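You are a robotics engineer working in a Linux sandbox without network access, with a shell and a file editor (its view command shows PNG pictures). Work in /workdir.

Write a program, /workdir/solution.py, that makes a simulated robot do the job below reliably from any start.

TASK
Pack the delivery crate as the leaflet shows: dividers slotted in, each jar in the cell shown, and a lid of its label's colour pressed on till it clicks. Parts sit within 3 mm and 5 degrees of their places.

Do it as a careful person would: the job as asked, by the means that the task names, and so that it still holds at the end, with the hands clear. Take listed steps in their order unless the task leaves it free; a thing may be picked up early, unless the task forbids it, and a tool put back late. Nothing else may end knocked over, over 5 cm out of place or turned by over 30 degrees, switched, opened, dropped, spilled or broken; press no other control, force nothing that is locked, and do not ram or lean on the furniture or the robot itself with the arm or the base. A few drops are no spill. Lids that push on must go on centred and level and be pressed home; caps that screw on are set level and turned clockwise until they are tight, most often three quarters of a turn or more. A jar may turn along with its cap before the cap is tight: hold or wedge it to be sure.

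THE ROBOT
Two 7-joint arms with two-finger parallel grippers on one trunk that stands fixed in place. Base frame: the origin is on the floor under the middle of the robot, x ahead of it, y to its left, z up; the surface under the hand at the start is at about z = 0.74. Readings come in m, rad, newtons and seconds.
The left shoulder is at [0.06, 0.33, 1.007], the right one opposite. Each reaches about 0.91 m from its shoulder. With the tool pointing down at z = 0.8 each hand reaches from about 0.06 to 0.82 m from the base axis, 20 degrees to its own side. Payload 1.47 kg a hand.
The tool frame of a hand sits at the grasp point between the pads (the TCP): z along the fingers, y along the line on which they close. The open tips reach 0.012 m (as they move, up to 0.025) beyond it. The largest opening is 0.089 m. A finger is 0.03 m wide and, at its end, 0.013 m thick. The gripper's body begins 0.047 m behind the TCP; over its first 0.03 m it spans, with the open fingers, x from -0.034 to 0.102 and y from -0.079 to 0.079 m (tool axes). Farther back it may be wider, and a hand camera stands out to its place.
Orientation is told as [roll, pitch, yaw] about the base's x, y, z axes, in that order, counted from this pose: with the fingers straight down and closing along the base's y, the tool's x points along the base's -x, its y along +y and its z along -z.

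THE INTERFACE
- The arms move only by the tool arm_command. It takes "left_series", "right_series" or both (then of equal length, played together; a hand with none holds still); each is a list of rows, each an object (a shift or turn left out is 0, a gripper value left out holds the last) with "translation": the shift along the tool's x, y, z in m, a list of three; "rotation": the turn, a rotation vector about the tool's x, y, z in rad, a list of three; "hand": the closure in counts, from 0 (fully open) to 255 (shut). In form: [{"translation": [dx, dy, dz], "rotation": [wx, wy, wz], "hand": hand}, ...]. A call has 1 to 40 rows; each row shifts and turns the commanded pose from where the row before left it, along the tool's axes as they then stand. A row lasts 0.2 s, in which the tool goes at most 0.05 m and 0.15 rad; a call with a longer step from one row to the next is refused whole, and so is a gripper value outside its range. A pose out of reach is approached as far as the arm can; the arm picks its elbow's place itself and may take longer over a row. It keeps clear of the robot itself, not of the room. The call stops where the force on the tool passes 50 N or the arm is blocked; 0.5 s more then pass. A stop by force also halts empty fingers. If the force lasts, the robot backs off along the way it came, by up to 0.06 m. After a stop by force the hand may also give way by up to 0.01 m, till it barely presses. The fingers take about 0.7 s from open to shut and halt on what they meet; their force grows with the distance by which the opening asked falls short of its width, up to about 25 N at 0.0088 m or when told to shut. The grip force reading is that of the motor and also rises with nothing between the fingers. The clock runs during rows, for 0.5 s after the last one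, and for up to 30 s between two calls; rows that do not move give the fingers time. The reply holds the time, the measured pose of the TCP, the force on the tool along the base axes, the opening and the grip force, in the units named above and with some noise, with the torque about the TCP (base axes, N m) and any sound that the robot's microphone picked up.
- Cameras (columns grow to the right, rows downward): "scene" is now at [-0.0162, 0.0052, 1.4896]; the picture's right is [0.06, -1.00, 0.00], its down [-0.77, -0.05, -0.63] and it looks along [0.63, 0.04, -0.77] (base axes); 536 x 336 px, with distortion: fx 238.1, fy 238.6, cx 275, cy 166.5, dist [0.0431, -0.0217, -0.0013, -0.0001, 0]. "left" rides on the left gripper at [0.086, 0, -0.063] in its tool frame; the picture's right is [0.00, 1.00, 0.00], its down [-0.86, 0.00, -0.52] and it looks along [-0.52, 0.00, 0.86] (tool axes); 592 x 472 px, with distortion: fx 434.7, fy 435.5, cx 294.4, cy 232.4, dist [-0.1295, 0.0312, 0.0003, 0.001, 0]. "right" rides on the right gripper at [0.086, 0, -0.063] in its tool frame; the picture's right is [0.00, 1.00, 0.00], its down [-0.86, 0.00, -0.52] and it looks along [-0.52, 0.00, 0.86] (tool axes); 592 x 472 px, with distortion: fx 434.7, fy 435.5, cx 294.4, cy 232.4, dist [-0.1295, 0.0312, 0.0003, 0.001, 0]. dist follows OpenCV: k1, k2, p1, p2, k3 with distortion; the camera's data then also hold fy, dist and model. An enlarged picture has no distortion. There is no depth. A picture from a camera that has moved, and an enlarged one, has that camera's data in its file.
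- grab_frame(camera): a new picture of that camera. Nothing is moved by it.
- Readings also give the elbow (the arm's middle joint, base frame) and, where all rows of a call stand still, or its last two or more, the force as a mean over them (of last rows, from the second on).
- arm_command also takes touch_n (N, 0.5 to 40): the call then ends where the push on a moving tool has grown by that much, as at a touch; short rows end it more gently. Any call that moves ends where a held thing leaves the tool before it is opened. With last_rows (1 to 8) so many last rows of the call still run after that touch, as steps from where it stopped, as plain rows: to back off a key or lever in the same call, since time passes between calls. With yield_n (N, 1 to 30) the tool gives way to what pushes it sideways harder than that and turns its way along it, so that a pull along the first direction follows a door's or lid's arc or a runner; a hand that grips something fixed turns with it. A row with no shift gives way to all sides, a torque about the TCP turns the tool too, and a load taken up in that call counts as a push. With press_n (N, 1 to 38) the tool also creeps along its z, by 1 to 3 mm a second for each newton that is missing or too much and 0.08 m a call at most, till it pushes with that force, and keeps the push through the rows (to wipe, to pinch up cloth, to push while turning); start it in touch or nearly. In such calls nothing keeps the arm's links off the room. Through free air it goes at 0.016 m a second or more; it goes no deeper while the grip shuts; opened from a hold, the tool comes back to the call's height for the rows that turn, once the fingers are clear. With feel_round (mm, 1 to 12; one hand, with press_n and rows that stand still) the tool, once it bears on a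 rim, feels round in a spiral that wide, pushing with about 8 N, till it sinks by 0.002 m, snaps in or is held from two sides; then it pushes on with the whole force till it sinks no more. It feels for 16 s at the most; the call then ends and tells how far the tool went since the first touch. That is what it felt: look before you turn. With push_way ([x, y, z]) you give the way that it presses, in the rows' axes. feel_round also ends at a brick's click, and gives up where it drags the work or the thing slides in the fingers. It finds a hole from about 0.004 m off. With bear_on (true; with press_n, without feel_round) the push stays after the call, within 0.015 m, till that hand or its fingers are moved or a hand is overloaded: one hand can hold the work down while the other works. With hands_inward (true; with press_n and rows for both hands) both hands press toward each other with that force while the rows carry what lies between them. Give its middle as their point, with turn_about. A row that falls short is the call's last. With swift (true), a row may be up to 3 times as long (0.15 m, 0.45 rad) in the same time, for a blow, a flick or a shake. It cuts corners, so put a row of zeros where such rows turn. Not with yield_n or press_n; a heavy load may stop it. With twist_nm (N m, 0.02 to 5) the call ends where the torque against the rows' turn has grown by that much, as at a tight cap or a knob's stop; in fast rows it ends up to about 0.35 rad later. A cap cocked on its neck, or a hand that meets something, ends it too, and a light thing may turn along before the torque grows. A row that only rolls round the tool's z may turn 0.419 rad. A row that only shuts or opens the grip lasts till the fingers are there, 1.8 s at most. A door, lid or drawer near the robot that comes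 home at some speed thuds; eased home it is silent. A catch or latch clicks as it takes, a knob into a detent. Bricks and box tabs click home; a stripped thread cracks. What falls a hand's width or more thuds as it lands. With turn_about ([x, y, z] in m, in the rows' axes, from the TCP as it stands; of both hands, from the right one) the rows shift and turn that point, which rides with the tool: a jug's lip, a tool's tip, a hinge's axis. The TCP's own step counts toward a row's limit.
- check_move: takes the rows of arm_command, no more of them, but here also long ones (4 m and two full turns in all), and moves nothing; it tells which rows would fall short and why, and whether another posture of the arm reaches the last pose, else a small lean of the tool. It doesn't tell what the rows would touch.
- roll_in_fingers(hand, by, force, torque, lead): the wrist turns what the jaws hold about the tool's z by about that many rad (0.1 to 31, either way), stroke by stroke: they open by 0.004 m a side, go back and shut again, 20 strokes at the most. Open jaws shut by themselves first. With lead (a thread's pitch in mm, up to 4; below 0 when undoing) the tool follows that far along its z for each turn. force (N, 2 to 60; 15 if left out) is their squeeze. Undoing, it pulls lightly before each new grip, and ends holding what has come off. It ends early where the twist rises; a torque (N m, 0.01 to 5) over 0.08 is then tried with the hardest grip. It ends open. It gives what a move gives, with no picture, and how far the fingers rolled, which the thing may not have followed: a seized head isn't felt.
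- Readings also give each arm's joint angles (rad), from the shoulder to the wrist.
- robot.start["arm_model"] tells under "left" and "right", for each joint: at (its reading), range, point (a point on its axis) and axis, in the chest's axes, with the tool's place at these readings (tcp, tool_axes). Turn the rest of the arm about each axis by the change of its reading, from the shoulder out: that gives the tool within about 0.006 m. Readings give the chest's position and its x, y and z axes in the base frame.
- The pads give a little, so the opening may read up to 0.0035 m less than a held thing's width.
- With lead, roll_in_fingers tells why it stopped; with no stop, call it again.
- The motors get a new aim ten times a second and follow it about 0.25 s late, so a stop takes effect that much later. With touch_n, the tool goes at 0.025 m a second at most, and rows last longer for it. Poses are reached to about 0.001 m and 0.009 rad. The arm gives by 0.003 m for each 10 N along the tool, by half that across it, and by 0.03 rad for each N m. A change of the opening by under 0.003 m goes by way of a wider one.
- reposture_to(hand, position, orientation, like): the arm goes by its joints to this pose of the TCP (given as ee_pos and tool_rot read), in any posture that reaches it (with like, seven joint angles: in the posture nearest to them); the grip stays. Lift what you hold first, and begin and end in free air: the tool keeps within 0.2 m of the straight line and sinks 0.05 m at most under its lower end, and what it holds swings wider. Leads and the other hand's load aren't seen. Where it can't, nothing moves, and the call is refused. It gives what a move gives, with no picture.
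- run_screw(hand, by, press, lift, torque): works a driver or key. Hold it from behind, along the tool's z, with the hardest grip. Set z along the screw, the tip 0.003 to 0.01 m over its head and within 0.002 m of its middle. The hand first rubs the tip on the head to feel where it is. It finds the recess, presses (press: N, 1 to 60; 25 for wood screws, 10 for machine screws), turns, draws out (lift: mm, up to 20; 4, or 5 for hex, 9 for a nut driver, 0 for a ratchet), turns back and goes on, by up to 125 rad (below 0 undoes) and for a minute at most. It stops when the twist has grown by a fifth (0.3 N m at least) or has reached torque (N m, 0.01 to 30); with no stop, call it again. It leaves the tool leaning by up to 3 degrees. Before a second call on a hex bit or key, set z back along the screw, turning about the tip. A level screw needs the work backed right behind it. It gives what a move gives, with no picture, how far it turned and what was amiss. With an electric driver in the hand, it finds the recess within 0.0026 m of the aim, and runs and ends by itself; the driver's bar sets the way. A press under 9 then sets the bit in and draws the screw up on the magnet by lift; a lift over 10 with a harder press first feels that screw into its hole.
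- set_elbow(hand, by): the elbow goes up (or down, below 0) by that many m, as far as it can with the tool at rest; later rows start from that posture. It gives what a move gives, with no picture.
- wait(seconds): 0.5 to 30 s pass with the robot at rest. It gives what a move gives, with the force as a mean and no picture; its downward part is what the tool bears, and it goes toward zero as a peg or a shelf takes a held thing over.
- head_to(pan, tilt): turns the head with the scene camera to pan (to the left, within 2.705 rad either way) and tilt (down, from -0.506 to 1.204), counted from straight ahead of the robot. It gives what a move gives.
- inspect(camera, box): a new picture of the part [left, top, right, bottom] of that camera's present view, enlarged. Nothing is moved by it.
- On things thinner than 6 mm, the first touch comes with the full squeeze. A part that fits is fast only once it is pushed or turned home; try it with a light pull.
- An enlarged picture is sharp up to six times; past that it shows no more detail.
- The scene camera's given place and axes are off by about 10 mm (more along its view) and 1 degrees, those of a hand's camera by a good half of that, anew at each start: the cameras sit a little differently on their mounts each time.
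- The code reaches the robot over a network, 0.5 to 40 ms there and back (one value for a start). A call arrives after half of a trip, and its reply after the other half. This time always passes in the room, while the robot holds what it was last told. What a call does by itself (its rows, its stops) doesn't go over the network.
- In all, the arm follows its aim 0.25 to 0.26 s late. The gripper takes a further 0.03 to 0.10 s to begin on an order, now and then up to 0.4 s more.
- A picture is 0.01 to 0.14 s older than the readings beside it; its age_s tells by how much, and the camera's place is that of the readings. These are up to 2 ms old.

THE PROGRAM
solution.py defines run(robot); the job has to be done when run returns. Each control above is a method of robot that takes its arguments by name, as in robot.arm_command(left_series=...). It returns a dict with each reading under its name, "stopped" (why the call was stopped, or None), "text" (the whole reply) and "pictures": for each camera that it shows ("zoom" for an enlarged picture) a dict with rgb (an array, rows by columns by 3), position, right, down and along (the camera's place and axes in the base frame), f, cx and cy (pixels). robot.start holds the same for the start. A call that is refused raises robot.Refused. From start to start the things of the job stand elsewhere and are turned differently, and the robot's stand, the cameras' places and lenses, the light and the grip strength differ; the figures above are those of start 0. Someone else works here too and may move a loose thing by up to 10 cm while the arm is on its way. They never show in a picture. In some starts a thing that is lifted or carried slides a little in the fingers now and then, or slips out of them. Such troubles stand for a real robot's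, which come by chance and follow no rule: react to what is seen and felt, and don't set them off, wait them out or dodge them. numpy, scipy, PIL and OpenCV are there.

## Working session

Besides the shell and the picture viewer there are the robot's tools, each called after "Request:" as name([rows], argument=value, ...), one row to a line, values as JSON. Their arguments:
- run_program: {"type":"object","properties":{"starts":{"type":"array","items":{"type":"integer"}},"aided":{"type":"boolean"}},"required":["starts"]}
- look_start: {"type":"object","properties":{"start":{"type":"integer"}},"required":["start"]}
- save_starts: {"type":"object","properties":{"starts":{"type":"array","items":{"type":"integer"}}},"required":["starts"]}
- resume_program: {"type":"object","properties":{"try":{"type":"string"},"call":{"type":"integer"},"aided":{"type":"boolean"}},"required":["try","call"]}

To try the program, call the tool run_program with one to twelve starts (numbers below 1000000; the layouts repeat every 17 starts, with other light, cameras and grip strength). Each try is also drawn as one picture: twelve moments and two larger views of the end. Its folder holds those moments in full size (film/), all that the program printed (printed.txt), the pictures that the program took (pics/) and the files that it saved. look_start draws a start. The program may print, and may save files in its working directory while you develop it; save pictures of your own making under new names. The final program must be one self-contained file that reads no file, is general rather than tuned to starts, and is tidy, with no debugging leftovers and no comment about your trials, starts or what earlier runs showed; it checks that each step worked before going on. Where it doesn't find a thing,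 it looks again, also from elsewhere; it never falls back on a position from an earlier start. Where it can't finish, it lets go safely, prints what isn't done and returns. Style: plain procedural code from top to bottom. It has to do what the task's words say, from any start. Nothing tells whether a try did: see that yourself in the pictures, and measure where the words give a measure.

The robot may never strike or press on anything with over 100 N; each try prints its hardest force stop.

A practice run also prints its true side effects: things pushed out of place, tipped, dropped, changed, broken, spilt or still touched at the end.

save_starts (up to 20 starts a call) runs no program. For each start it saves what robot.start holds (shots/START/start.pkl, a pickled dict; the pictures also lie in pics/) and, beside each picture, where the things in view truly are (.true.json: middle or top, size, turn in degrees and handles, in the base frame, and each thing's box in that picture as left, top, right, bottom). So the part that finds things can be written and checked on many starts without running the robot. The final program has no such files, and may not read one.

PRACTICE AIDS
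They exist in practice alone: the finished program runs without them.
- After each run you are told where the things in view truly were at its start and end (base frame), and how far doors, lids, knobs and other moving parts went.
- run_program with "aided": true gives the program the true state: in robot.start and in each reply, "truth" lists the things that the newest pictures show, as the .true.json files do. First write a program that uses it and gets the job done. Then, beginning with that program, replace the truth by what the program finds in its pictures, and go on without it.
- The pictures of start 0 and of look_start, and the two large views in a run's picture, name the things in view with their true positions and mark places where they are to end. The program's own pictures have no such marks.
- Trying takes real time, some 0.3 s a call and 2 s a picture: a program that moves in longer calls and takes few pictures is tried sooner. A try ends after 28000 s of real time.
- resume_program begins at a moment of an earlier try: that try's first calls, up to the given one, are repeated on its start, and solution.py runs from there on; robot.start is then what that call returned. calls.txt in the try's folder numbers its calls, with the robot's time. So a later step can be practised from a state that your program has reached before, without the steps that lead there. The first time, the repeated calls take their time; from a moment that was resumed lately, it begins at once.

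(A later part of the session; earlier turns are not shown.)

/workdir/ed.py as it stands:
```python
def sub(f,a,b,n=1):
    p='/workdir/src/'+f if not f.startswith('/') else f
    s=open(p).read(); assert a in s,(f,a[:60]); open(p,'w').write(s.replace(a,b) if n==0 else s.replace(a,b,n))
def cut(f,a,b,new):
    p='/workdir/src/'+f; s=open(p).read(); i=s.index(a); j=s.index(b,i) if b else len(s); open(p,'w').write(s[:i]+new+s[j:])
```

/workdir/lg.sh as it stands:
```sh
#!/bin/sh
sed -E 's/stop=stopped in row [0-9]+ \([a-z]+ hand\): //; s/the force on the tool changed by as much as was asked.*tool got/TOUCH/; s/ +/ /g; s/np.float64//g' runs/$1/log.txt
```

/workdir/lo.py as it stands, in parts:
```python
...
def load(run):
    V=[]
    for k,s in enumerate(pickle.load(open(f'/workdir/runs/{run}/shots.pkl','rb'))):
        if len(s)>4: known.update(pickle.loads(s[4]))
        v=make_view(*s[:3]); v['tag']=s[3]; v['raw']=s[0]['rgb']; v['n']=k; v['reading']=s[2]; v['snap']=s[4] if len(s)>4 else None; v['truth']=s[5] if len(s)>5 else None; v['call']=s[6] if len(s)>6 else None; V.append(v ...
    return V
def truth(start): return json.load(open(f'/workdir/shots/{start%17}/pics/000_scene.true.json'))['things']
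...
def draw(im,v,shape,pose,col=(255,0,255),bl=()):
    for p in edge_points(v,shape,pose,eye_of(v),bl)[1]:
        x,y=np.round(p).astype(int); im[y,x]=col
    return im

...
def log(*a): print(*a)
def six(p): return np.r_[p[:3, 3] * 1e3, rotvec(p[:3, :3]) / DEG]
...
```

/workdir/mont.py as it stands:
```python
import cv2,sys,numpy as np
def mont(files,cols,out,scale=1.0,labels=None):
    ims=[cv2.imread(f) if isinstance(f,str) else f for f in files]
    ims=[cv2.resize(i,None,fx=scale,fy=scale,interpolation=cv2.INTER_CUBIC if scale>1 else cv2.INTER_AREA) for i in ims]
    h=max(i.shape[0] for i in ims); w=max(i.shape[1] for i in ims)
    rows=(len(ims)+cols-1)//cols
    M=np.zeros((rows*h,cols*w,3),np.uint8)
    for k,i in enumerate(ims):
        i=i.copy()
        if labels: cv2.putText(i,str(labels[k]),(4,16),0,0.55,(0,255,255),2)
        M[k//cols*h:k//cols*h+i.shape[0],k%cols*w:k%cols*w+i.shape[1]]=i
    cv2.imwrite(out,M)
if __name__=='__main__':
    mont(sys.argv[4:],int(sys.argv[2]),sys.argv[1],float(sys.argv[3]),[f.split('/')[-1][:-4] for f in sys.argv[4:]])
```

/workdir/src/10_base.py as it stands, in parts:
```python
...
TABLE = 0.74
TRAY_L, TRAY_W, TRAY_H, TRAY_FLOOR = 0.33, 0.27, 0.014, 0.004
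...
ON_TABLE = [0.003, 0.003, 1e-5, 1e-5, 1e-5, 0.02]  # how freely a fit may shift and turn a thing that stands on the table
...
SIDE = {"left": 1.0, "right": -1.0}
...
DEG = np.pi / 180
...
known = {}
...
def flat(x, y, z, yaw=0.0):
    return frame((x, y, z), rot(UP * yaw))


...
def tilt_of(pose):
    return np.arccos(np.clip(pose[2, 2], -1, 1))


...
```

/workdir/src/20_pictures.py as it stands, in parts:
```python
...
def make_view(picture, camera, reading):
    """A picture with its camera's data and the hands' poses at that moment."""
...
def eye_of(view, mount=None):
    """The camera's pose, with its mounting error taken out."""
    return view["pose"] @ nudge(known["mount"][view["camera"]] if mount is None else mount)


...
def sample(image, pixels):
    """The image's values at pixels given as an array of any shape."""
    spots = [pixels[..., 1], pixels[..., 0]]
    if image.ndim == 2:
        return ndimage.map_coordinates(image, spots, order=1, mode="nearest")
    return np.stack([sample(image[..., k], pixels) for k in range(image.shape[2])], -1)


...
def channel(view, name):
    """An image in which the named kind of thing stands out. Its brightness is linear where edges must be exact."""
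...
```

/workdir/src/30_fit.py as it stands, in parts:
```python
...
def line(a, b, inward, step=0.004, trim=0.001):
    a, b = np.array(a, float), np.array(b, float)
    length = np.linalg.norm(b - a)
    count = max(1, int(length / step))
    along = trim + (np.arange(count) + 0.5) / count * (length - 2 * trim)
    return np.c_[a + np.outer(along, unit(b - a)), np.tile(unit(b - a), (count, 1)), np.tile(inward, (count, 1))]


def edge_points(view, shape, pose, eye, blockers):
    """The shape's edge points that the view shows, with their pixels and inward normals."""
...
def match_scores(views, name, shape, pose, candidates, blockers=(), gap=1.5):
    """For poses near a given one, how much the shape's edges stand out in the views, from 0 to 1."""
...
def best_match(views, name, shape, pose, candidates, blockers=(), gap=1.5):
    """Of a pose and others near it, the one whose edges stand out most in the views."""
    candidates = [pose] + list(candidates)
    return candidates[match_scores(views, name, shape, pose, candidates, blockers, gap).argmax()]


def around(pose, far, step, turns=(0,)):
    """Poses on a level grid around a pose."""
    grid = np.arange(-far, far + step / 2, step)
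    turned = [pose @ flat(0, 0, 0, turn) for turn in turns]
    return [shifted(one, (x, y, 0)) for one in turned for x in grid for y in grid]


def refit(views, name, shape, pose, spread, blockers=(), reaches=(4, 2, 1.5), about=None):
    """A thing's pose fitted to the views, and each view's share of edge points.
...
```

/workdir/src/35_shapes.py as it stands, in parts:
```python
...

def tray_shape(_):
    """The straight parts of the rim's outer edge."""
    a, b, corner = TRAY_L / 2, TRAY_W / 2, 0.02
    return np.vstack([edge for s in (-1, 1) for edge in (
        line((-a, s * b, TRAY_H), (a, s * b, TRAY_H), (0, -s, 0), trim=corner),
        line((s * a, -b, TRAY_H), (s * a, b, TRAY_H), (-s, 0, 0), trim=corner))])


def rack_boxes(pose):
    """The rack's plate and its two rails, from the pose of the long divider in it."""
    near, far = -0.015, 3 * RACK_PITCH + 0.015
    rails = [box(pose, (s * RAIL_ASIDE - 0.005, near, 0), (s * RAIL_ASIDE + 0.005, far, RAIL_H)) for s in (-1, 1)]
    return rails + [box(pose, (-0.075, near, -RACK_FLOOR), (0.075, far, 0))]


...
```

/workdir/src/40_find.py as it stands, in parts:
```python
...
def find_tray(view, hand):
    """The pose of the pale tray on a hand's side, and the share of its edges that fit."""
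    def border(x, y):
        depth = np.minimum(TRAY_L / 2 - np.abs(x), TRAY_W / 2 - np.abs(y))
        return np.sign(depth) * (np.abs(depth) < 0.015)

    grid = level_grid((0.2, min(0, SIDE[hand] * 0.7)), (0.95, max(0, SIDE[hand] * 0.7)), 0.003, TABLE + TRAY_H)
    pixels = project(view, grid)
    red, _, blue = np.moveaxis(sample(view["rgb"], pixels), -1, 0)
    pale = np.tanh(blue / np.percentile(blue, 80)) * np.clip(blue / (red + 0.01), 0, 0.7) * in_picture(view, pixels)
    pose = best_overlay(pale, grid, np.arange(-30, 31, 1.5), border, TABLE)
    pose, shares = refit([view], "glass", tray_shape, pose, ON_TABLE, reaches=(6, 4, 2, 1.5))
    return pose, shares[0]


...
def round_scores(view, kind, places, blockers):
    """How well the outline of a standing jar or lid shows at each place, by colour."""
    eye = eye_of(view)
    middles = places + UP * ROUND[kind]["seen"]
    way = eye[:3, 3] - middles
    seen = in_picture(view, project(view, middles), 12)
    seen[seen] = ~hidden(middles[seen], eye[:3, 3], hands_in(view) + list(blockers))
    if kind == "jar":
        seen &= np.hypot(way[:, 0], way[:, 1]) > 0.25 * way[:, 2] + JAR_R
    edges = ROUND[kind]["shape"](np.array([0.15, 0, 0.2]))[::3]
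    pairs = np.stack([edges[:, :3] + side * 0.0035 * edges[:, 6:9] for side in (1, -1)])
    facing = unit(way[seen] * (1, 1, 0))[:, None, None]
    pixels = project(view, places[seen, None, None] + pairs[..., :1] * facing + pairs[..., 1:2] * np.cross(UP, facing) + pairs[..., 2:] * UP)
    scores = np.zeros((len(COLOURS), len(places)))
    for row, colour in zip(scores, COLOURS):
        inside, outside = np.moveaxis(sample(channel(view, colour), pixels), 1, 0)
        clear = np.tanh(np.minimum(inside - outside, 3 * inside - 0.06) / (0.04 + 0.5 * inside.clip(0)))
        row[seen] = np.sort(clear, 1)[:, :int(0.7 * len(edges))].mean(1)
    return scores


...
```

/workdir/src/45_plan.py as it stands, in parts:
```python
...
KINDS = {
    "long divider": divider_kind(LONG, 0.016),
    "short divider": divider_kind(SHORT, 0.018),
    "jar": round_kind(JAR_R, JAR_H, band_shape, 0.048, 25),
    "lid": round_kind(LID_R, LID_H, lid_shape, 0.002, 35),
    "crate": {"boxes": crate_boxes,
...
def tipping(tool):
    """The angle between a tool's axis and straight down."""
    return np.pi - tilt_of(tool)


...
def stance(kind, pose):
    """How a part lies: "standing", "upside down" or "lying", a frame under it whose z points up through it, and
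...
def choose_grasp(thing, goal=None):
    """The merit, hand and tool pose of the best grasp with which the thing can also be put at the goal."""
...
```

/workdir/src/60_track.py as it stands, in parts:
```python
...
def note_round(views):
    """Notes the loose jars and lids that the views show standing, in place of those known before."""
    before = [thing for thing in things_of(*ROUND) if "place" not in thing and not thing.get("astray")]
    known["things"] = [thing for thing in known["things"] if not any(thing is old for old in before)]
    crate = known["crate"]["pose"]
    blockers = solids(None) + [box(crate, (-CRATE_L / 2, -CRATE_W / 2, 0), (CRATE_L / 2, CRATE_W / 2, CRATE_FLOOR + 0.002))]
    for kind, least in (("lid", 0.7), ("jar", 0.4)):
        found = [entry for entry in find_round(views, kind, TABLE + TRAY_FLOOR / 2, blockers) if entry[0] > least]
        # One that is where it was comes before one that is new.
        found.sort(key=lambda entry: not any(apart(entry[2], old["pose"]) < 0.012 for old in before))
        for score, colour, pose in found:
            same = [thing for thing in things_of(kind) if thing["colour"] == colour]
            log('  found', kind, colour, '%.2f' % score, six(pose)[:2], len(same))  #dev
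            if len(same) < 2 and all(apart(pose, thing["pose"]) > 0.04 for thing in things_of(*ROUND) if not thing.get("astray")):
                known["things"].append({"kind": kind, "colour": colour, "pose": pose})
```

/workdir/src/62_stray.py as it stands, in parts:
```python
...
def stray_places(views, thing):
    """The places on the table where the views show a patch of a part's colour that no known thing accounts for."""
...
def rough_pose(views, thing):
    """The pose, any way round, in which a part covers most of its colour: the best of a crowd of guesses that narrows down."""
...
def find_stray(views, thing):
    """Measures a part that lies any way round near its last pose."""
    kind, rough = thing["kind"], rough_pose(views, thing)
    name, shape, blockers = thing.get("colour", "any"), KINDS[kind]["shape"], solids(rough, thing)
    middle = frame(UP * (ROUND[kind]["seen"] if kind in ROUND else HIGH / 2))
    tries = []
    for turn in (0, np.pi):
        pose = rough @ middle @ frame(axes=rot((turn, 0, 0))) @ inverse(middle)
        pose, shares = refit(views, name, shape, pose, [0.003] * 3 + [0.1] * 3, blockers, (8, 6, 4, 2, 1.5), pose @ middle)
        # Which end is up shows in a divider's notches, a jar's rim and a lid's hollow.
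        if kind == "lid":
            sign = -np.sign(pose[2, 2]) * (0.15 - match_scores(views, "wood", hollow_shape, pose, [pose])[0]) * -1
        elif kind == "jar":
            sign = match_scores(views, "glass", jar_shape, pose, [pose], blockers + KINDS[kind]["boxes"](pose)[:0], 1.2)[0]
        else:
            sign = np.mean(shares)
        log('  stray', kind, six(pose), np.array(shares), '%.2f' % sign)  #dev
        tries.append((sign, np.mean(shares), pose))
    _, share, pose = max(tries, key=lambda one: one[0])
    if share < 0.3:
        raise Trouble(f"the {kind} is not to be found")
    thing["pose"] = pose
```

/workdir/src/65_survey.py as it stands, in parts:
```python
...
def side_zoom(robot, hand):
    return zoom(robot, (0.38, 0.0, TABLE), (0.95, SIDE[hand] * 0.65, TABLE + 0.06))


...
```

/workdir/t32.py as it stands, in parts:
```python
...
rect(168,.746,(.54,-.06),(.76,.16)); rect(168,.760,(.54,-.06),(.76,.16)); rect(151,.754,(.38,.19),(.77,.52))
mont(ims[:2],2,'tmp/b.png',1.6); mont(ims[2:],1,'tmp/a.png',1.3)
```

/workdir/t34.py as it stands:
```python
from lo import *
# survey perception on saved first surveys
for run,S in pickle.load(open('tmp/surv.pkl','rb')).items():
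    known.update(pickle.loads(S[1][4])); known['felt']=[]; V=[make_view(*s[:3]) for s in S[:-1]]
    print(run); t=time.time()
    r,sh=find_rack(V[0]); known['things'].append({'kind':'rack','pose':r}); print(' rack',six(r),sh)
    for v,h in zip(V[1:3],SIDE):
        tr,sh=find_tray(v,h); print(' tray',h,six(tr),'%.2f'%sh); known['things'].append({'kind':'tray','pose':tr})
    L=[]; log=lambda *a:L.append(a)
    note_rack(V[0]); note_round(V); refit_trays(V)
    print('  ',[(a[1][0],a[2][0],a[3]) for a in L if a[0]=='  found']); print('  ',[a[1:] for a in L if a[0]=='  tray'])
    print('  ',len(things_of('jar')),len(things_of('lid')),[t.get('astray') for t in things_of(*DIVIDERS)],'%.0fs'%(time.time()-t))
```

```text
  found lid yellow 0.92 [ 492. -433.] 0
  found lid yellow 0.91 [ 594. -469.] 1
  found lid red 0.91 [ 579. -592.] 0
  found lid blue 0.90 [ 483. -316.] 0
  found lid red 0.88 [ 750. -187.] 1
  found lid blue 0.88 [ 729. -316.] 1
  found lid green 0.83 [ 579. -262.] 0
  found lid green 0.82 [ 729. -403.] 1
  found jar red 0.78 [684. 473.] 0
  found jar red 0.77 [480. 344.] 1
  found jar blue 0.76 [510. 479.] 0
  found jar blue 0.73 [471. 185.] 1
  found jar green 0.72 [687. 278.] 0
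  found jar yellow 0.70 [702. 368.] 0
  found jar yellow 0.64 [738. 173.] 1
  tray [ 6.08  0.7  -0.12] [0.76 0.64 0.   0.99 0.73 0.   0.  ]
  tray [6.56 0.37 0.1 ] [0.66 0.   0.45 0.   0.   0.8  0.72]
   []
   []
   7 8 [None, None, None, None] 33s
runs/013_start20
 rack [645.72  49.76 745.89   0.06   0.02 -89.97] 0.9840848806366048
 tray left [599.41 363.9  740.     0.     0.     0.15] 0.53
 tray right [ 603.21 -264.49  740.     -0.     -0.      0.12] 0.97
  thing long divider [ 0.01  0.   -0.01  0.   -0.02 -0.  ] [0.91] z 745.9
  thing short divider [ 0.   -0.02 -0.    0.   -0.    0.01] [0.88] z 745.9
  thing short divider [-0.    0.    0.   -0.   -0.    0.01] [1.] z 745.9
  thing short divider [-0.  0.  0.  0. -0. -0.] [1.] z 745.9
  found lid blue 0.94 [ 714. -271.] 0
  found lid blue 0.91 [ 564. -184.] 1
  found lid green 0.90 [ 474. -289.] 0
  found lid green 0.89 [ 690. -367.] 1
  found lid red 0.88 [ 687. -187.] 0
  found lid yellow 0.88 [ 600. -352.] 0
  found lid red 0.87 [762. -79.] 1
  found lid yellow 0.85 [ 624. -496.] 1
  found jar blue 0.79 [507. 269.] 0
  found jar blue 0.75 [600. 284.] 1
  found jar red 0.73 [570. 467.] 0
  found jar green 0.71 [756. 197.] 0
  found jar red 0.70 [459. 560.] 1
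  found jar green 0.67 [645. 455.] 1
  found jar yellow 0.65 [723. 281.] 0
  found jar yellow 0.61 [603. 365.] 1
  tray [ 5.17 -0.27 -0.05] [0.78 0.61 0.   0.76 0.93 0.   0.  ]
  tray [ 0.47 -0.64 -0.17] [0.83 0.   0.88 0.   0.   1.   0.91]
   []
   []
   8 8 [None, None, None, None] 33s
runs/014_start34
 rack [645.8  -50.78 745.96  -0.02  -0.02 -90.13] 0.9811083123425692
 tray left [600.52 263.95 740.     0.     0.     0.  ] 0.80
 tray right [ 602.31 -365.07  740.     -0.     -0.     -0.36] 0.44
  thing long divider [ 0.02  0.   -0.01  0.   -0.02  0.  ] [0.94] z 745.9
  thing short divider [ 0.02 -0.    0.01  0.   -0.    0.01] [0.93] z 746.0
  thing short divider [-0.   -0.    0.01 -0.   -0.   -0.  ] [0.98] z 745.9
  thing short divider [-0.   -0.    0.   -0.   -0.    0.01] [1.] z 745.9
  found lid blue 0.93 [ 717. -349.] 0
  found lid blue 0.92 [ 477. -463.] 1
  found lid red 0.90 [ 813. -265.] 0
  found lid green 0.88 [ 627. -301.] 0
  found lid yellow 0.88 [ 468. -340.] 0
  found lid yellow 0.87 [ 591. -403.] 1
  found lid green 0.87 [ 717. -427.] 1
  found lid red 0.78 [ 708. -190.] 1
  found jar red 0.74 [456. 449.] 0
  found jar blue 0.71 [711. 188.] 0
  found jar yellow 0.69 [702. 266.] 0
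  found jar green 0.68 [612. 278.] 0
  found jar red 0.66 [486. 281.] 1
  found jar yellow 0.65 [738. 365.] 1
  found jar blue 0.59 [675. 470.] 1
  found jar green 0.58 [711.  77.] 1
  found jar red 0.47 [ 660. -322.] 2
  tray [ 4.43  1.   -0.02] [0.25 0.45 0.   0.99 0.95 0.   0.  ]
  tray [2.21 0.5  0.4 ] [0.68 0.   0.49 0.   0.   1.   0.92]
   []
   []
   8 8 [None, None, None, None] 30s
runs/014_start35
 rack [637.5  -46.7  746.79  -0.16   0.14 -92.9 ] 0.8815104166666666
 tray left [598.86 264.41 740.    -0.    -0.    -0.15] 0.59
 tray right [ 599.02 -368.37  740.      0.     -0.      0.71] 0.47
  thing long divider [-0.09  0.    0.04  0.    0.09 -0.  ] [0.84] z 746.9
  thing short divider [-0.   -0.01  0.01 -0.   -0.    0.01] [0.86] z 746.7
  thing short divider [-0.01 -0.01  0.01 -0.   -0.    0.01] [0.84] z 746.6
  thing short divider [ 0.   -0.03  0.01 -0.   -0.    0.02] [0.99] z 746.5
  found lid blue 0.94 [ 723. -316.] 0
  found lid blue 0.94 [ 477. -316.] 1
  found lid green 0.90 [ 579. -262.] 0
  found lid red 0.88 [ 582. -607.] 0
  found lid green 0.87 [ 729. -403.] 1
  found lid red 0.87 [ 747. -190.] 1
  found lid yellow 0.85 [ 495. -436.] 0
  found lid yellow 0.84 [ 591. -475.] 1
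  found jar red 0.72 [684. 473.] 0
  found jar red 0.68 [477. 344.] 1
  found jar green 0.66 [687. 281.] 0
  found jar blue 0.64 [507. 488.] 0
  found jar yellow 0.63 [702. 374.] 0
  found jar yellow 0.62 [738. 173.] 1
  found jar blue 0.55 [471. 188.] 1
  tray [ 6.1   0.38 -0.13] [0.78 0.52 0.   0.86 0.8  0.   0.  ]
  tray [ 6.02 -0.08  0.09] [0.91 0.   0.52 0.   0.   0.37 0.39]
   []
   []
   7 8 [None, None, None, None] 28s
runs/014_start36
 rack [640.41  11.73 746.15  -0.01  -0.14 -83.16] 0.982256020278834
 tray left [603.66 313.09 740.     0.    -0.    -0.12] 0.70
 tray right [ 602.95 -315.29  740.     -0.     -0.     -0.2 ] 0.46
  thing long divider [ 0.03  0.   -0.01  0.   -0.03 -0.  ] [0.91] z 746.1
  thing short divider [-0.   -0.    0.01  0.   -0.    0.  ] [1.] z 746.2
  thing short divider [-0.03 -0.01  0.01 -0.   -0.    0.02] [0.96] z 746.3
  thing short divider [-0.   -0.    0.   -0.   -0.    0.02] [1.] z 746.3
  found lid green 0.96 [ 717. -514.] 0
  found lid red 0.92 [ 600. -235.] 0
  found lid red 0.92 [ 711. -379.] 1
  found lid yellow 0.90 [ 498. -316.] 0
  found lid blue 0.89 [ 600. -316.] 0
  found lid blue 0.88 [ 699. -283.] 1
  found lid yellow 0.85 [ 483. -523.] 1
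  found lid green 0.79 [ 564. -400.] 1
  found jar blue 0.77 [603. 230.] 0
  found jar blue 0.74 [498. 221.] 1
  found jar yellow 0.73 [702. 314.] 0
  found jar red 0.72 [693. 401.] 0
  found jar green 0.63 [915. 233.] 0
  found jar yellow 0.62 [597. 401.] 1
  found jar red 0.61 [525. 311.] 1
  found jar green 0.58 [453. 476.] 1
  tray [1.36 0.84 0.1 ] [0.62 0.73 0.   1.   1.   0.   0.  ]
  tray [1.42 0.28 0.2 ] [0.75 0.   0.43 0.   0.   0.97 1.  ]
   []
   []
   8 8 [None, None, None, None] 27s
runs/014_start38
 rack [636.34 -40.67 745.78  -0.08  -0.03 -88.93] 0.9893899204244032
 tray left [599.01 263.49 740.     0.    -0.    -0.16] 0.73
 tray right [ 613.42 -351.37  740.     -0.      0.      1.48] 0.40
  thing long divider [ 0.03 -0.01 -0.02 -0.   -0.03 -0.  ] [0.97] z 745.7
  thing short divider [-0.    0.04  0.   -0.   -0.    0.02] [0.88] z 745.7
  thing short divider [-0.01 -0.01  0.   -0.   -0.    0.01] [0.97] z 745.7
  thing short divider [ 0.   -0.   -0.   -0.   -0.    0.04] [1.] z 745.7
  found lid blue 0.93 [ 594. -370.] 0
  found lid blue 0.93 [ 516. -271.] 1
  found lid red 0.91 [ 531. -553.] 0
  found lid yellow 0.90 [ 504. -352.] 0
  found lid yellow 0.88 [ 693. -367.] 1
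  found lid red 0.88 [ 762. -184.] 1
  found lid green 0.87 [ 522. -442.] 0
  found lid green 0.86 [ 669. -277.] 1
  found jar blue 0.78 [528. 161.] 0
  found jar green 0.77 [717. 260.] 0
  found jar yellow 0.75 [714. 476.] 0
  found jar red 0.72 [492. 368.] 0
  found jar yellow 0.71 [813.  92.] 1
  found jar red 0.68 [501. 266.] 1
  found jar green 0.66 [588. 311.] 1
  found jar blue 0.65 [612. 161.] 1
  tray [5.47 0.81 0.29] [0.66 0.82 0.   0.73 0.71 0.   0.  ]
  tray [6.88 0.84 0.1 ] [0.62 0.   0.49 0.   0.   0.76 0.96]
   []
   []
   8 8 [None, None, None, None] 28s
runs/014_start39
 rack [587.35  50.38 745.92  -0.    -0.05 -86.62] 0.9557291666666666
 tray left [550.27 363.11 740.     0.     0.     0.03] 0.61
 tray right [ 552.95 -265.01  740.     -0.     -0.      0.29] 0.45
  thing long divider [ 0.02  0.   -0.01 -0.   -0.02 -0.  ] [0.89] z 745.9
  thing short divider [ 0.01  0.   -0.    0.   -0.01  0.04] [0.99] z 745.9
  thing short divider [ 0.   -0.    0.   -0.   -0.    0.02] [1.] z 746.0
  thing short divider [-0.   -0.    0.   -0.   -0.    0.03] [0.99] z 746.0
  found lid blue 0.99 [666. -88.] 0
  found lid green 0.96 [ 492. -451.] 0
  found lid red 0.92 [ 612. -265.] 0
  found lid blue 0.89 [ 525. -241.] 1
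  found lid yellow 0.89 [ 633. -364.] 0
  found lid red 0.87 [ 762. -115.] 1
  found lid yellow 0.87 [ 432. -193.] 1
  found lid green 0.82 [ 468. -343.] 1
  found jar blue 0.86 [645. 347.] 0
  found jar red 0.77 [684. 560.] 0
  found jar green 0.73 [456. 464.] 0
  found jar red 0.71 [522. 365.] 1
  found jar yellow 0.65 [819. 323.] 0
  found jar yellow 0.61 [594. 452.] 1
  found jar yellow 0.53 [ 699. -106.] 2
  found jar green 0.53 [768. 137.] 1
  found jar green 0.40 [ 561. -244.] 2
  tray [ 4.73  0.56 -0.02] [0.81 0.69 0.   0.97 0.87 0.   0.  ]
  tray [ 2.18 -0.79 -0.29] [0.34 0.   0.55 0.   0.   1.   1.  ]
   []
   []
   7 8 [None, None, None, None] 28s
runs/014_start48
 rack [637.95   7.95 745.82  -0.03   0.02 -85.18] 0.9847715736040609
 tray left [601.57 314.86 740.     0.    -0.    -0.18] 0.61
 tray right [ 601.33 -312.84  740.     -0.     -0.      0.04] 0.50
  thing long divider [ 0.02  0.   -0.01  0.   -0.02 -0.  ] [0.89] z 745.8
  thing short divider [-0.    0.    0.    0.   -0.    0.01] [0.98] z 745.8
  thing short divider [-0.01 -0.    0.01  0.   -0.    0.  ] [0.98] z 745.8
  thing short divider [-0.01 -0.    0.   -0.   -0.    0.02] [1.] z 745.7
  found lid red 0.92 [ 702. -232.] 0
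  found lid blue 0.90 [ 504. -232.] 0
  found lid yellow 0.89 [ 501. -316.] 0
  found lid blue 0.89 [ 609. -292.] 1
  found lid red 0.88 [ 795. -130.] 1
  found lid green 0.84 [ 645. -457.] 0
  found lid yellow 0.84 [ 660. -535.] 1
  found lid green 0.83 [ 471. -400.] 1
  found jar blue 0.85 [738. 329.] 0
  found jar yellow 0.68 [759. 140.] 0
  found jar blue 0.67 [594. 218.] 1
  found jar red 0.65 [501. 401.] 0
  found jar red 0.65 [480. 281.] 1
  found jar green 0.62 [594. 482.] 0
  found jar green 0.58 [684. 209.] 1
  found jar yellow 0.52 [594. 350.] 1
  tray [ 3.66 -0.25  0.2 ] [0.78 0.5  0.   0.99 0.94 0.   0.  ]
  tray [ 4.36 -1.45 -0.  ] [0.34 0.   0.54 0.   0.   1.   1.  ]
   []
   []
   8 8 [None, None, None, None] 32s
```

```bash
cd /workdir && cat > t35.py <<'E'
from lo import *
D=pickle.load(open('tmp/surv.pkl','rb')); S=D['runs/014_start39']
known.update(pickle.loads(S[-1][4])); V=[make_view(*s[:3]) for s in S[:-1]]
print([(t['kind'],t.get('colour'),six(t['pose'])[:2]) for t in known['things'] if t['kind']=='jar'])
print([(t['name'],t['centre']) for t in truth(39) if 'jar' in t['name']])
ims=[]
for k,h,p in((1,'left',(.555,.3637)),(2,'right',(.555,-.2655)),(3,'left',(.555,.3637)),(5,'right',(.555,-.2655))):
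    v=V[k]; im=S[k][0]['rgb'][...,::-1].copy(); im=cv2.resize(im,None,fx=2,fy=2,interpolation=cv2.INTER_CUBIC)
    for q in edge_points(v,tray_shape,flat(*p,TABLE),eye_of(v),())[1]: cv2.circle(im,tuple(np.round(q*2+.5).astype(int)),0,(255,0,255),-1)
    ims.append(im)
mont(ims,2,'tmp/a.png',0.85)
E
python3 t35.py; ./lg.sh 014_start39 | grep "found jar" | head -12
```

```text
[('jar', 'blue', array([645., 347.])), ('jar', 'red', array([684., 560.])), ('jar', 'green', array([456., 464.])), ('jar', 'red', array([522., 365.])), ('jar', 'yellow', array([819., 323.])), ('jar', 'yellow', array([594., 452.])), ('jar', 'green', array([768., 137.])), ('jar', 'blue', array([549., 260.]))]
[('yellow label jar', [0.82, 0.325, 0.779]), ('red label jar', [0.521, 0.364, 0.783]), ('green label jar', [0.77, 0.139, 0.779]), ('blue label jar', [0.643, 0.347, 0.783]), ('green label jar', [0.457, 0.462, 0.783]), ('yellow label jar', [0.593, 0.451, 0.783]), ('blue label jar', [0.55, 0.26, 0.783]), ('red label jar', [0.685, 0.564, 0.779]), ('yellow jar lid', [0.429, -0.191, 0.751]), ('red jar lid', [0.759, -0.116, 0.747]), ('green jar lid', [0.494, -0.453, 0.747])]
 104.3 #62 found jar blue 0.86 [645. 347.] 0
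 104.3 #62 found jar red 0.77 [684. 560.] 0
 104.3 #62 found jar green 0.73 [456. 464.] 0
 104.3 #62 found jar red 0.71 [522. 365.] 1
 104.3 #62 found jar yellow 0.65 [819. 323.] 0
 104.3 #62 found jar yellow 0.61 [594. 452.] 1
 104.3 #62 found jar yellow 0.53 [ 699. -106.] 2
 104.3 #62 found jar green 0.53 [768. 137.] 1
 104.3 #62 found jar green 0.40 [ 561. -244.] 2
 104.3 #62 found jar blue 0.40 [549. 260.] 1
 104.3 #62 found jar green 0.38 [ 510. -430.] 2
 290.7 #164 found jar blue 0.86 [645. 347.] 0
```

View /workdir/tmp/a.png

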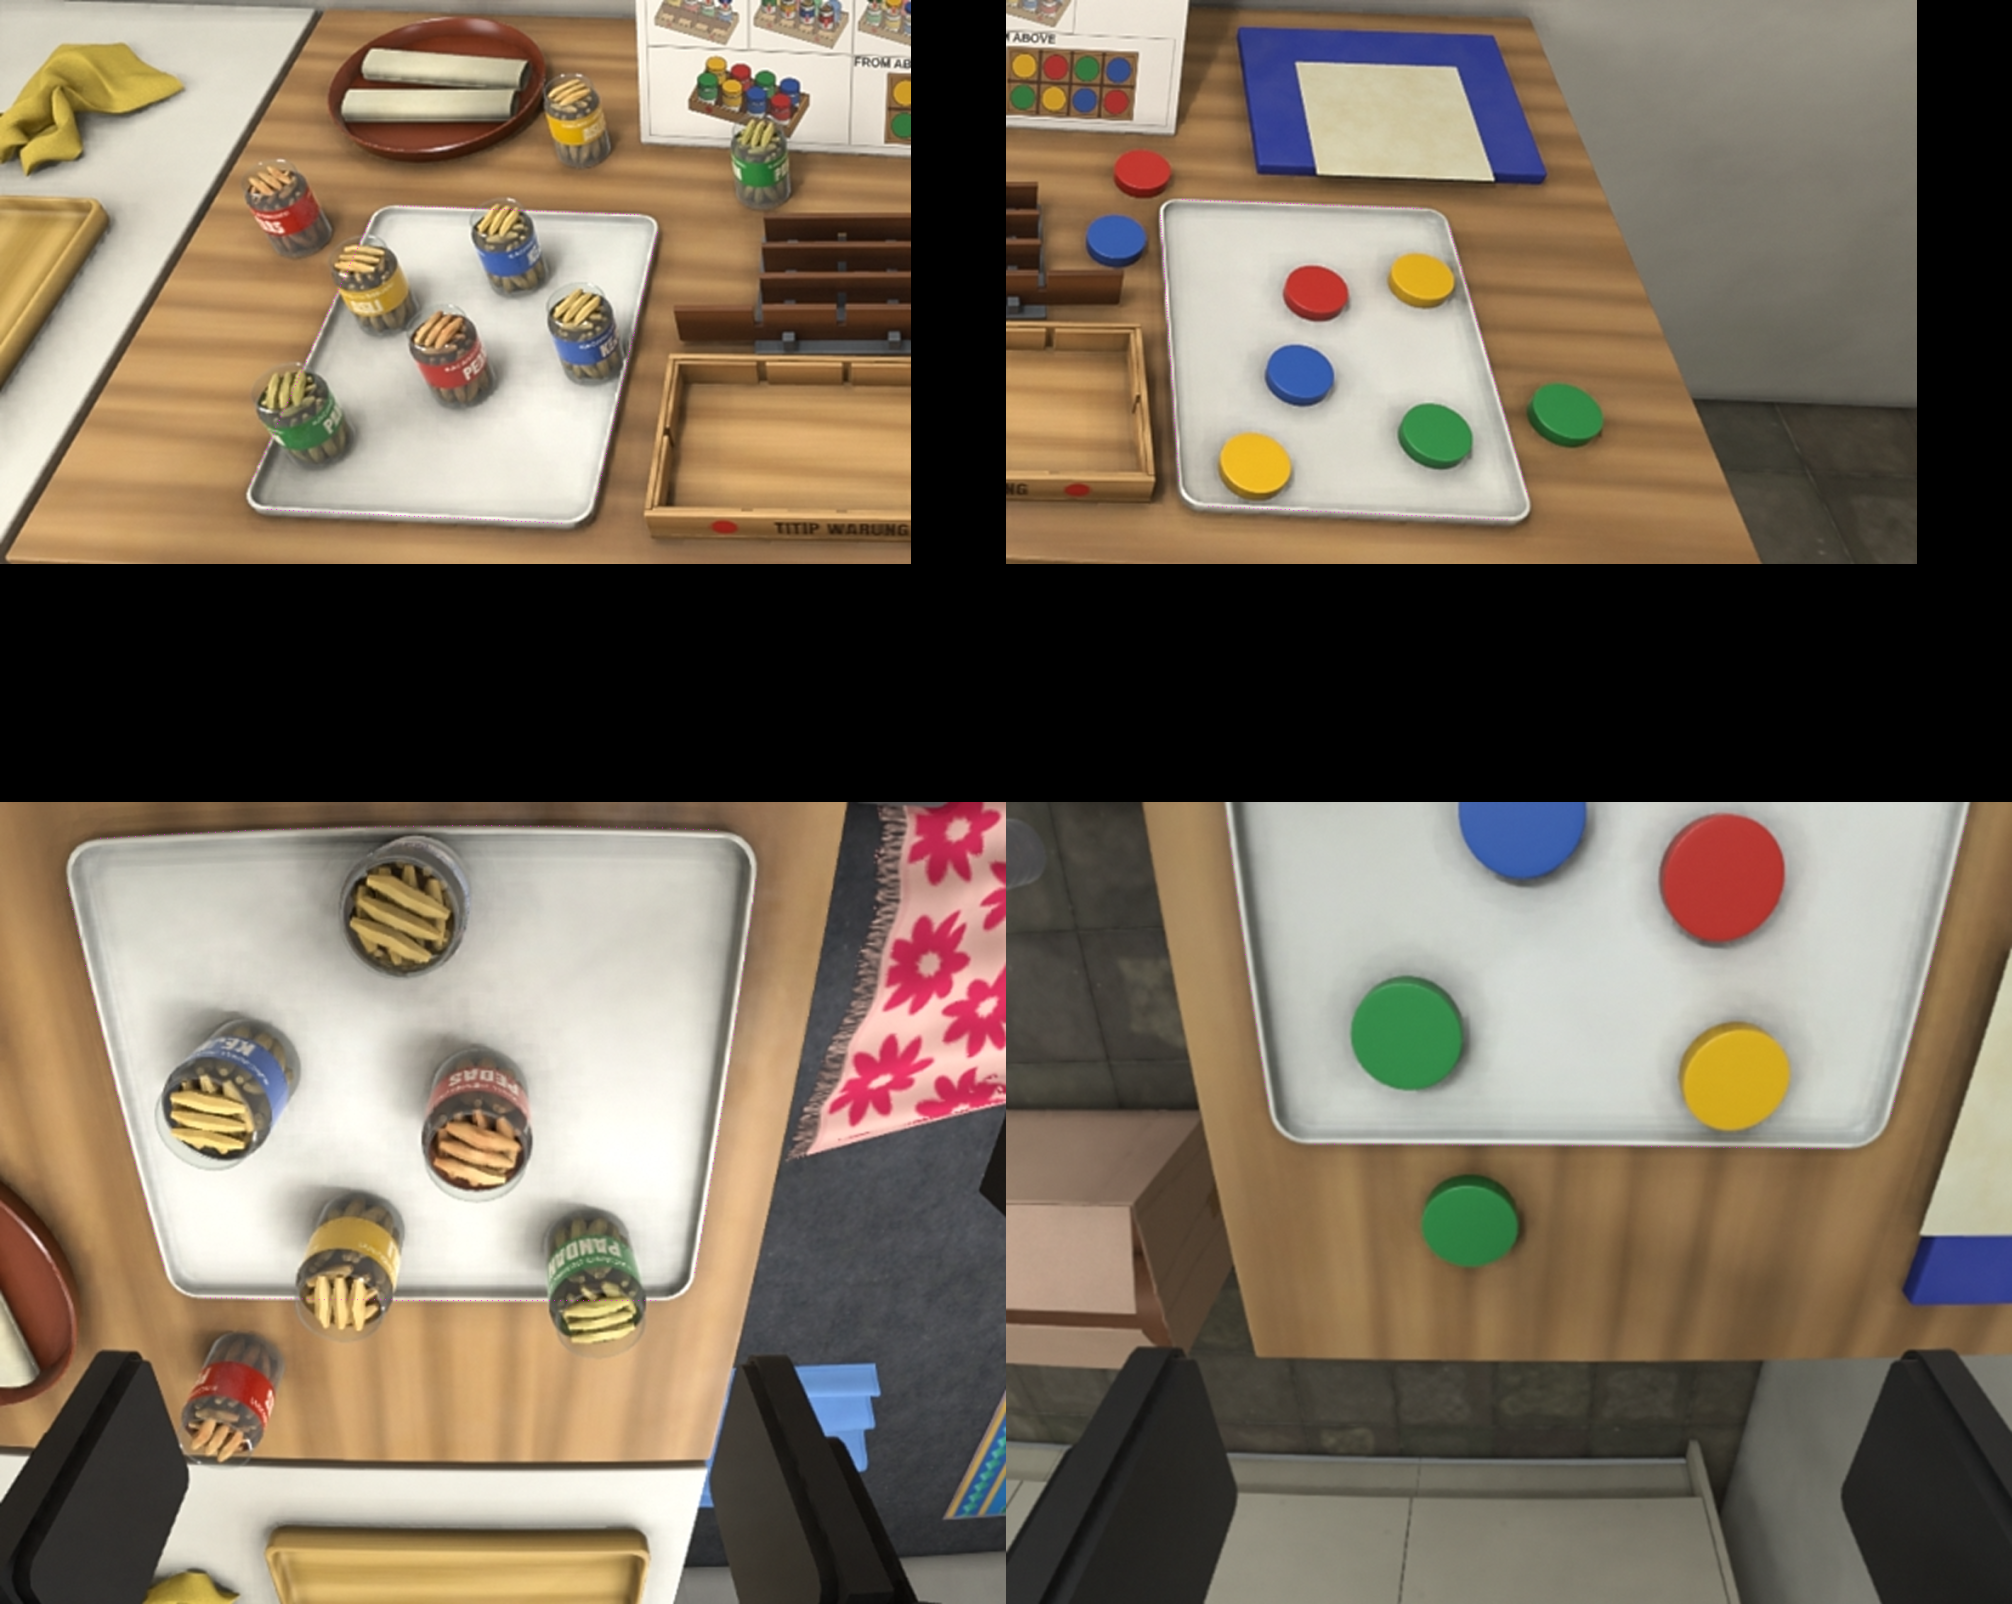

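```bash
cd /workdir && python3 - <<'E'
import sys; sys.path.insert(0,'/workdir')
from ed import *
cut('35_shapes.py','def tray_shape','def rack_boxes','''def tray_shape(eye):
    """The straight parts of the rim's outer edge, but for those whose outer wall shows."""
    a, b, corner, edges = TRAY_L / 2, TRAY_W / 2, 0.02, []
    for s in (-1, 1):
        if s * eye[1] < b + 0.2 * eye[2]:
            edges.append(line((-a, s * b, TRAY_H), (a, s * b, TRAY_H), (0, -s, 0), trim=corner))
        if s * eye[0] < a + 0.2 * eye[2]:
            edges.append(line((s * a, -b, TRAY_H), (s * a, b, TRAY_H), (-s, 0, 0), trim=corner))
    return np.vstack(edges)


''')
sub('40_find.py','''    pose, shares = refit([view], "glass", tray_shape, pose, ON_TABLE, reaches=(6, 4, 2, 1.5))''','''    pose = best_match([view], "glass", tray_shape, pose, around(pose, 0.016, 0.001, np.arange(-2, 2.1, 0.5) * DEG))
    pose, shares = refit([view], "glass", tray_shape, pose, ON_TABLE)''')
sub('40_find.py','''        inside, outside = np.moveaxis(sample(channel(view, colour), pixels), 1, 0)''','''        unlettered = cv2.morphologyEx(channel(view, colour), cv2.MORPH_CLOSE, np.ones((5, 5)))
        inside, outside = np.moveaxis(sample(unlettered, pixels), 1, 0)''')
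sub('65_survey.py','(0.38, 0.0, TABLE), (0.95, SIDE[hand] * 0.65','(0.38, -SIDE[hand] * 0.06, TABLE), (0.95, SIDE[hand] * 0.65')
E
sed -i 's/L=\[\]; log=lambda \*a:L.append(a)/L=[]; globals()["log"]=lambda *a:L.append(a)/' t34.py; sed -i 's/^from lo import \*/exec(open("lo.py").read())/' t34.py; python3 t34.py | grep -v -E "rack|^runs"
```

```text
 tray left [606.28 264.39 740.     0.     0.    -0.32] 0.85
 tray right [ 606.43 -365.69  740.     -0.     -0.     -0.11] 1.00
   [('l', 'y', '0.92'), ('l', 'r', '0.91'), ('l', 'y', '0.91'), ('l', 'b', '0.90'), ('l', 'r', '0.88'), ('l', 'b', '0.88'), ('l', 'g', '0.82'), ('l', 'g', '0.82'), ('j', 'r', '0.78'), ('j', 'r', '0.77'), ('j', 'b', '0.75'), ('j', 'g', '0.70'), ('j', 'b', '0.70'), ('j', 'y', '0.69'), ('j', 'y', '0.62')]
   [(array([-0.55,  0.96,  0.29]), array([0.44, 0.74, 0.  , 0.69, 0.98, 0.  , 0.  ])), (array([-1.29,  1.79,  0.18]), array([1.  , 0.  , 0.68, 0.  , 0.  , 0.88, 0.85]))]
   7 8 [None, None, None, None] 33s
 tray left [606.32 366.5  740.     0.    -0.     0.19] 0.84
 tray right [ 605.12 -264.52  740.     -0.      0.      0.05] 1.00
   [('l', 'b', '0.94'), ('l', 'b', '0.90'), ('l', 'g', '0.90'), ('l', 'g', '0.89'), ('l', 'r', '0.88'), ('l', 'y', '0.87'), ('l', 'r', '0.86'), ('l', 'y', '0.85'), ('j', 'b', '0.77'), ('j', 'r', '0.73'), ('j', 'b', '0.72'), ('j', 'g', '0.71'), ('j', 'r', '0.69'), ('j', 'g', '0.65'), ('j', 'y', '0.63'), ('j', 'y', '0.59')]
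   [(array([-1.53, -1.67, -0.37]), array([0.96, 0.94, 0.  , 0.97, 1.  , 0.  , 0.  ])), (array([-1.02, -0.59, -0.18]), array([0.78, 0.  , 0.88, 0.  , 0.  , 1.  , 0.88]))]
   8 8 [None, None, None, None] 26s
 tray left [606.81 263.87 740.     0.     0.    -0.18] 0.90
 tray right [ 605.75 -366.62  740.     -0.     -0.     -0.18] 1.00
   [('l', 'b', '0.93'), ('l', 'b', '0.92'), ('l', 'r', '0.90'), ('l', 'g', '0.88'), ('l', 'y', '0.87'), ('l', 'y', '0.87'), ('l', 'g', '0.86'), ('l', 'r', '0.78'), ('j', 'r', '0.73'), ('j', 'b', '0.72'), ('j', 'y', '0.68'), ('j', 'r', '0.67'), ('j', 'g', '0.66'), ('j', 'y', '0.62'), ('j', 'b', '0.59'), ('j', 'g', '0.58'), ('j', 'r', '0.47')]
   [(array([-1.64,  1.09,  0.17]), array([0.18, 0.61, 0.  , 0.94, 0.92, 0.  , 0.  ])), (array([-1.2 ,  1.59,  0.1 ]), array([0.96, 0.  , 0.82, 0.  , 0.  , 0.95, 1.  ]))]
   8 8 [None, None, None, None] 26s
 tray left [603.65 264.33 740.    -0.    -0.    -0.19] 0.68
 tray right [ 604.73 -375.71  740.      0.      0.      0.91] 1.00
   [('l', 'b', '0.94'), ('l', 'b', '0.93'), ('l', 'g', '0.89'), ('l', 'r', '0.88'), ('l', 'g', '0.87'), ('l', 'r', '0.87'), ('l', 'y', '0.85'), ('l', 'y', '0.84'), ('j', 'r', '0.72'), ('j', 'r', '0.68'), ('j', 'g', '0.66'), ('j', 'b', '0.64'), ('j', 'y', '0.61'), ('j', 'y', '0.60'), ('j', 'b', '0.55')]
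   [(array([ 1.47,  0.49, -0.04]), array([1.  , 0.73, 0.  , 0.9 , 0.92, 0.  , 0.  ])), (array([ 0.41,  5.95, -0.79]), array([1.  , 0.  , 0.45, 0.  , 0.  , 0.69, 0.36]))]
   7 8 [None, None, None, None] 27s
 tray left [606.63 313.81 740.    -0.     0.     0.02] 0.93
 tray right [ 606.7  -317.53  740.     -0.     -0.     -0.27] 1.00
   [('l', 'g', '0.96'), ('l', 'r', '0.92'), ('l', 'r', '0.92'), ('l', 'y', '0.89'), ('l', 'b', '0.89'), ('l', 'b', '0.88'), ('l', 'y', '0.85'), ('l', 'g', '0.78'), ('j', 'b', '0.74'), ('j', 'y', '0.72'), ('j', 'r', '0.71'), ('j', 'b', '0.71'), ('j', 'g', '0.63'), ('j', 'r', '0.61'), ('j', 'y', '0.60'), ('j', 'g', '0.59')]
   [(array([-1.48,  0.34, -0.01]), array([1.  , 1.  , 0.  , 0.98, 1.  , 0.  , 0.  ])), (array([-2.17,  1.68,  0.19]), array([0.78, 0.  , 0.62, 0.  , 0.  , 1.  , 0.76]))]
   8 8 [None, None, None, None] 23s
 tray left [605.39 263.42 740.     0.     0.    -0.11] 0.89
 tray right [ 621.01 -353.11  740.     -0.     -0.      1.41] 1.00
   [('l', 'b', '0.93'), ('l', 'b', '0.93'), ('l', 'r', '0.90'), ('l', 'y', '0.89'), ('l', 'y', '0.88'), ('l', 'r', '0.87'), ('l', 'g', '0.87'), ('l', 'g', '0.86'), ('j', 'b', '0.77'), ('j', 'g', '0.76'), ('j', 'y', '0.74'), ('j', 'r', '0.73'), ('j', 'y', '0.70'), ('j', 'r', '0.68'), ('j', 'g', '0.66'), ('j', 'b', '0.65')]
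   [(array([-0.54,  1.03,  0.37]), array([0.55, 0.75, 0.  , 0.8 , 0.87, 0.  , 0.  ])), (array([-0.57,  2.07,  0.11]), array([0.68, 0.  , 0.47, 0.  , 0.  , 1.  , 0.83]))]
   8 8 [None, None, None, None] 29s
 tray left [556.48 364.74 740.     0.     0.     0.03] 0.82
 tray right [ 556.69 -265.17  740.     -0.      0.      0.01] 0.89
   [('l', 'b', '0.99'), ('l', 'g', '0.96'), ('l', 'r', '0.92'), ('l', 'b', '0.89'), ('l', 'y', '0.89'), ('l', 'r', '0.87'), ('l', 'y', '0.86'), ('l', 'g', '0.81'), ('j', 'b', '0.84'), ('j', 'r', '0.77'), ('j', 'g', '0.71'), ('j', 'r', '0.71'), ('j', 'y', '0.62'), ('j', 'y', '0.61'), ('j', 'y', '0.52'), ('j', 'g', '0.51'), ('j', 'b', '0.45')]
   [(array([-1.44, -0.6 , -0.07]), array([1., 1., 0., 1., 1., 0., 0.])), (array([-1.47, -0.64, -0.03]), array([0.36, 0.  , 0.71, 0.  , 0.  , 1.  , 1.  ]))]
   8 8 [None, None, None, None] 35s
 tray left [606.67 316.45 740.     0.     0.    -0.04] 0.88
 tray right [ 606.37 -315.34  740.      0.      0.      0.03] 0.91
   [('l', 'r', '0.91'), ('l', 'b', '0.90'), ('l', 'b', '0.89'), ('l', 'y', '0.89'), ('l', 'r', '0.88'), ('l', 'g', '0.84'), ('l', 'y', '0.83'), ('l', 'g', '0.83'), ('j', 'b', '0.83'), ('j', 'b', '0.68'), ('j', 'r', '0.65'), ('j', 'r', '0.65'), ('j', 'y', '0.64'), ('j', 'g', '0.62'), ('j', 'g', '0.58'), ('j', 'y', '0.50')]
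   [(array([-1.38, -1.35,  0.19]), array([1.  , 0.83, 0.  , 1.  , 0.84, 0.  , 0.  ])), (array([-0.66,  0.78, -0.02]), array([1.  , 0.  , 1.  , 0.  , 0.  , 0.99, 0.99]))]
   8 8 [None, None, None, None] 31s
```

```bash
cd /workdir && python3 - <<'E'
import sys; sys.path.insert(0,'/workdir')
from ed import *
sub('40_find.py','''        unlettered = cv2.morphologyEx(channel(view, colour), cv2.MORPH_CLOSE, np.ones((5, 5)))
        inside, outside = np.moveaxis(sample(unlettered, pixels), 1, 0)''','''        inside, outside = np.moveaxis(sample(channel(view, colour), pixels), 1, 0)''')
sub('60_track.py','("jar", 0.4)','("jar", 0.35)')
cut('62_stray.py','        # Which end is up',"        log('  stray'",'''        # Which end is up shows in a divider's notches, a jar's rim and a lid's hollow.
        if kind == "lid":
            sign = match_scores(views, "wood", hollow_shape, pose, [pose], blockers, 2.0)[0] + (0.2 if pose[2, 2] > 0 else 0)
        elif kind == "jar":
            sign = match_scores(views, "glass", jar_shape, pose, [pose], blockers, 1.2)[0]
        else:
            sign = np.mean(shares)
''')
E
cat > t36.py <<'E'
exec(open("lo.py").read())
K=pickle.load(open('tmp/fallen.pkl','rb'))
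ims=[]
def go(run,calls,kind,colour,near,drop):
    S=[s for s in K[run] if s[6] in calls]; known.update(pickle.loads(S[-1][4])); known['felt']=[]; known['reading']=S[-1][2]
    V=[make_view(*s[:3]) for s in S]
    known['things']=[t for t in known['things'] if not drop(t)]
    t={'kind':kind,'pose':flat(*near,TABLE),'astray':True}
    if colour: t['colour']=colour
    known['things'].append(t)
    print([six(p)[:2] for p in stray_places(V,t)])
    t0=time.time(); r=rough_pose(V,t); print('rough',six(r),time.time()-t0); find_stray(V,t); print(six(t['pose']),stance(kind,t['pose'])[0],tilt_of(t['pose'])/DEG)
    m,h,tool=choose_grasp(t); print('grasp',m,h,tool is not None and (six(tool),tipping(tool)/DEG))
    for v,s in list(zip(V,S))[-3:]:
        im=s[0]['rgb'][...,::-1].copy(); draw(im,v,KINDS[kind]['shape'],r,(0,255,255)); ims.append(draw(im,v,KINDS[kind]['shape'],t['pose']))
go('014_start39',(146,147,168),'short divider',None,(.60,.06),lambda t:t['kind']=='short divider' and 'place' not in t and t['pose'][0,3]<.68)
go('014_start48',(537,549,557,571),'lid','green',(.5,-.42),lambda t:t['kind']=='lid' and t['colour']=='green' and t['pose'][0,3]<.56)
go('014_start48',(537,549,557,579),'lid','green',(.62,-.39),lambda t:t['kind']=='lid' and t['colour']=='green' and t['pose'][0,3]>.56)
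go('014_start48',(536,542,545,567),'jar','blue',(.72,.30),lambda t:t['kind']=='jar' and t['colour']=='blue' and t['pose'][0,3]>.65)
mont(ims,3,'tmp/a.png',1.0)
E
python3 t36.py
```

```text
[array([791.08, 434.18]), array([645.69,  81.14]), array([644.99,  80.99]), array([657.85,  61.06]), array([928.15, 401.29]), array([800.65, 445.2 ]), array([886.8 , 553.18])]
rough [682.56  86.13 756.49  77.97 -55.82 -63.38] 2.1756746768951416
  stray short divider [678.69  81.38 763.36  73.22 -62.06 -61.73] [0.76 0.74 0.76] 0.75
  stray short divider [637.4   74.25 763.28 -73.97  61.77 -62.25] [0.84 0.85 0.89] 0.86
[637.4   74.25 763.28 -73.97  61.77 -62.25] lying 90.04023315646768
grasp -inf None False
[array([ 513.27, -386.54]), array([ 525.31, -386.76]), array([ 529.06, -382.64]), array([ 531.61, -390.65])]
rough [ 525.48 -394.39  746.22    3.92   -7.89  118.26] 2.069106101989746
  stray lid [ 525.87 -393.4   747.98    9.13  -16.93  117.58] [0.93 1.   0.88 0.96] -0.06
  stray lid [ 525.71 -397.26  761.43  -87.5  -147.05  -21.18] [0.93 1.   0.88 0.96] 0.91
[ 525.71 -397.26  761.43  -87.5  -147.05  -21.18] upside down 163.99253689054504
grasp 0.00566220816435666 right (array([ 525.54, -401.62,  773.34, -124.93,  128.34,    0.82]), np.float64(1.0361400864858368))
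[array([ 614.34, -365.54]), array([ 624.55, -366.09]), array([ 624.69, -362.26]), array([ 639.43, -363.62])]
rough [ 630.17 -374.39  743.94    4.69   -0.26  117.18] 1.790867567062378
  stray lid [ 629.96 -373.12  745.72    7.73  -12.58  116.37] [0.85 0.83 0.94 0.9 ] 0.21
  stray lid [ 629.96 -376.11  759.39  -90.45 -147.25  -15.91] [0.85 0.83 0.94 0.9 ] 0.12
[ 629.96 -373.12  745.72    7.73  -12.58  116.37] standing 12.339124258633086
grasp 0.0052159549968090095 right (array([ 630.01, -379.22,  770.77, -130.32,  120.87,    1.64]), np.float64(2.4857655535467598))
[array([738.27, 326.81]), array([729.21, 322.26]), array([378.34, 586.73]), array([727.17, 314.08]), array([404.87, 510.17]), array([720.14, 320.62])]
rough [ 737.58  326.36  836.32 -162.23   77.53    2.72] 1.8082468509674072
  stray jar [737.8  327.56 835.48 161.05 -76.93  -1.56] [0.89 0.92 0.8  0.91] -0.11
  stray jar [735.33 326.08 744.52  -1.56   1.03 -51.06] [0.89 0.92 0.8  0.91] 0.02
[735.33 326.08 744.52  -1.56   1.03 -51.06] standing 1.812035319774182
grasp 0.006125368745185087 left (array([735.33, 326.08, 814.62, 167.15, -66.8 ,   0.  ]), np.float64(0.0))
```

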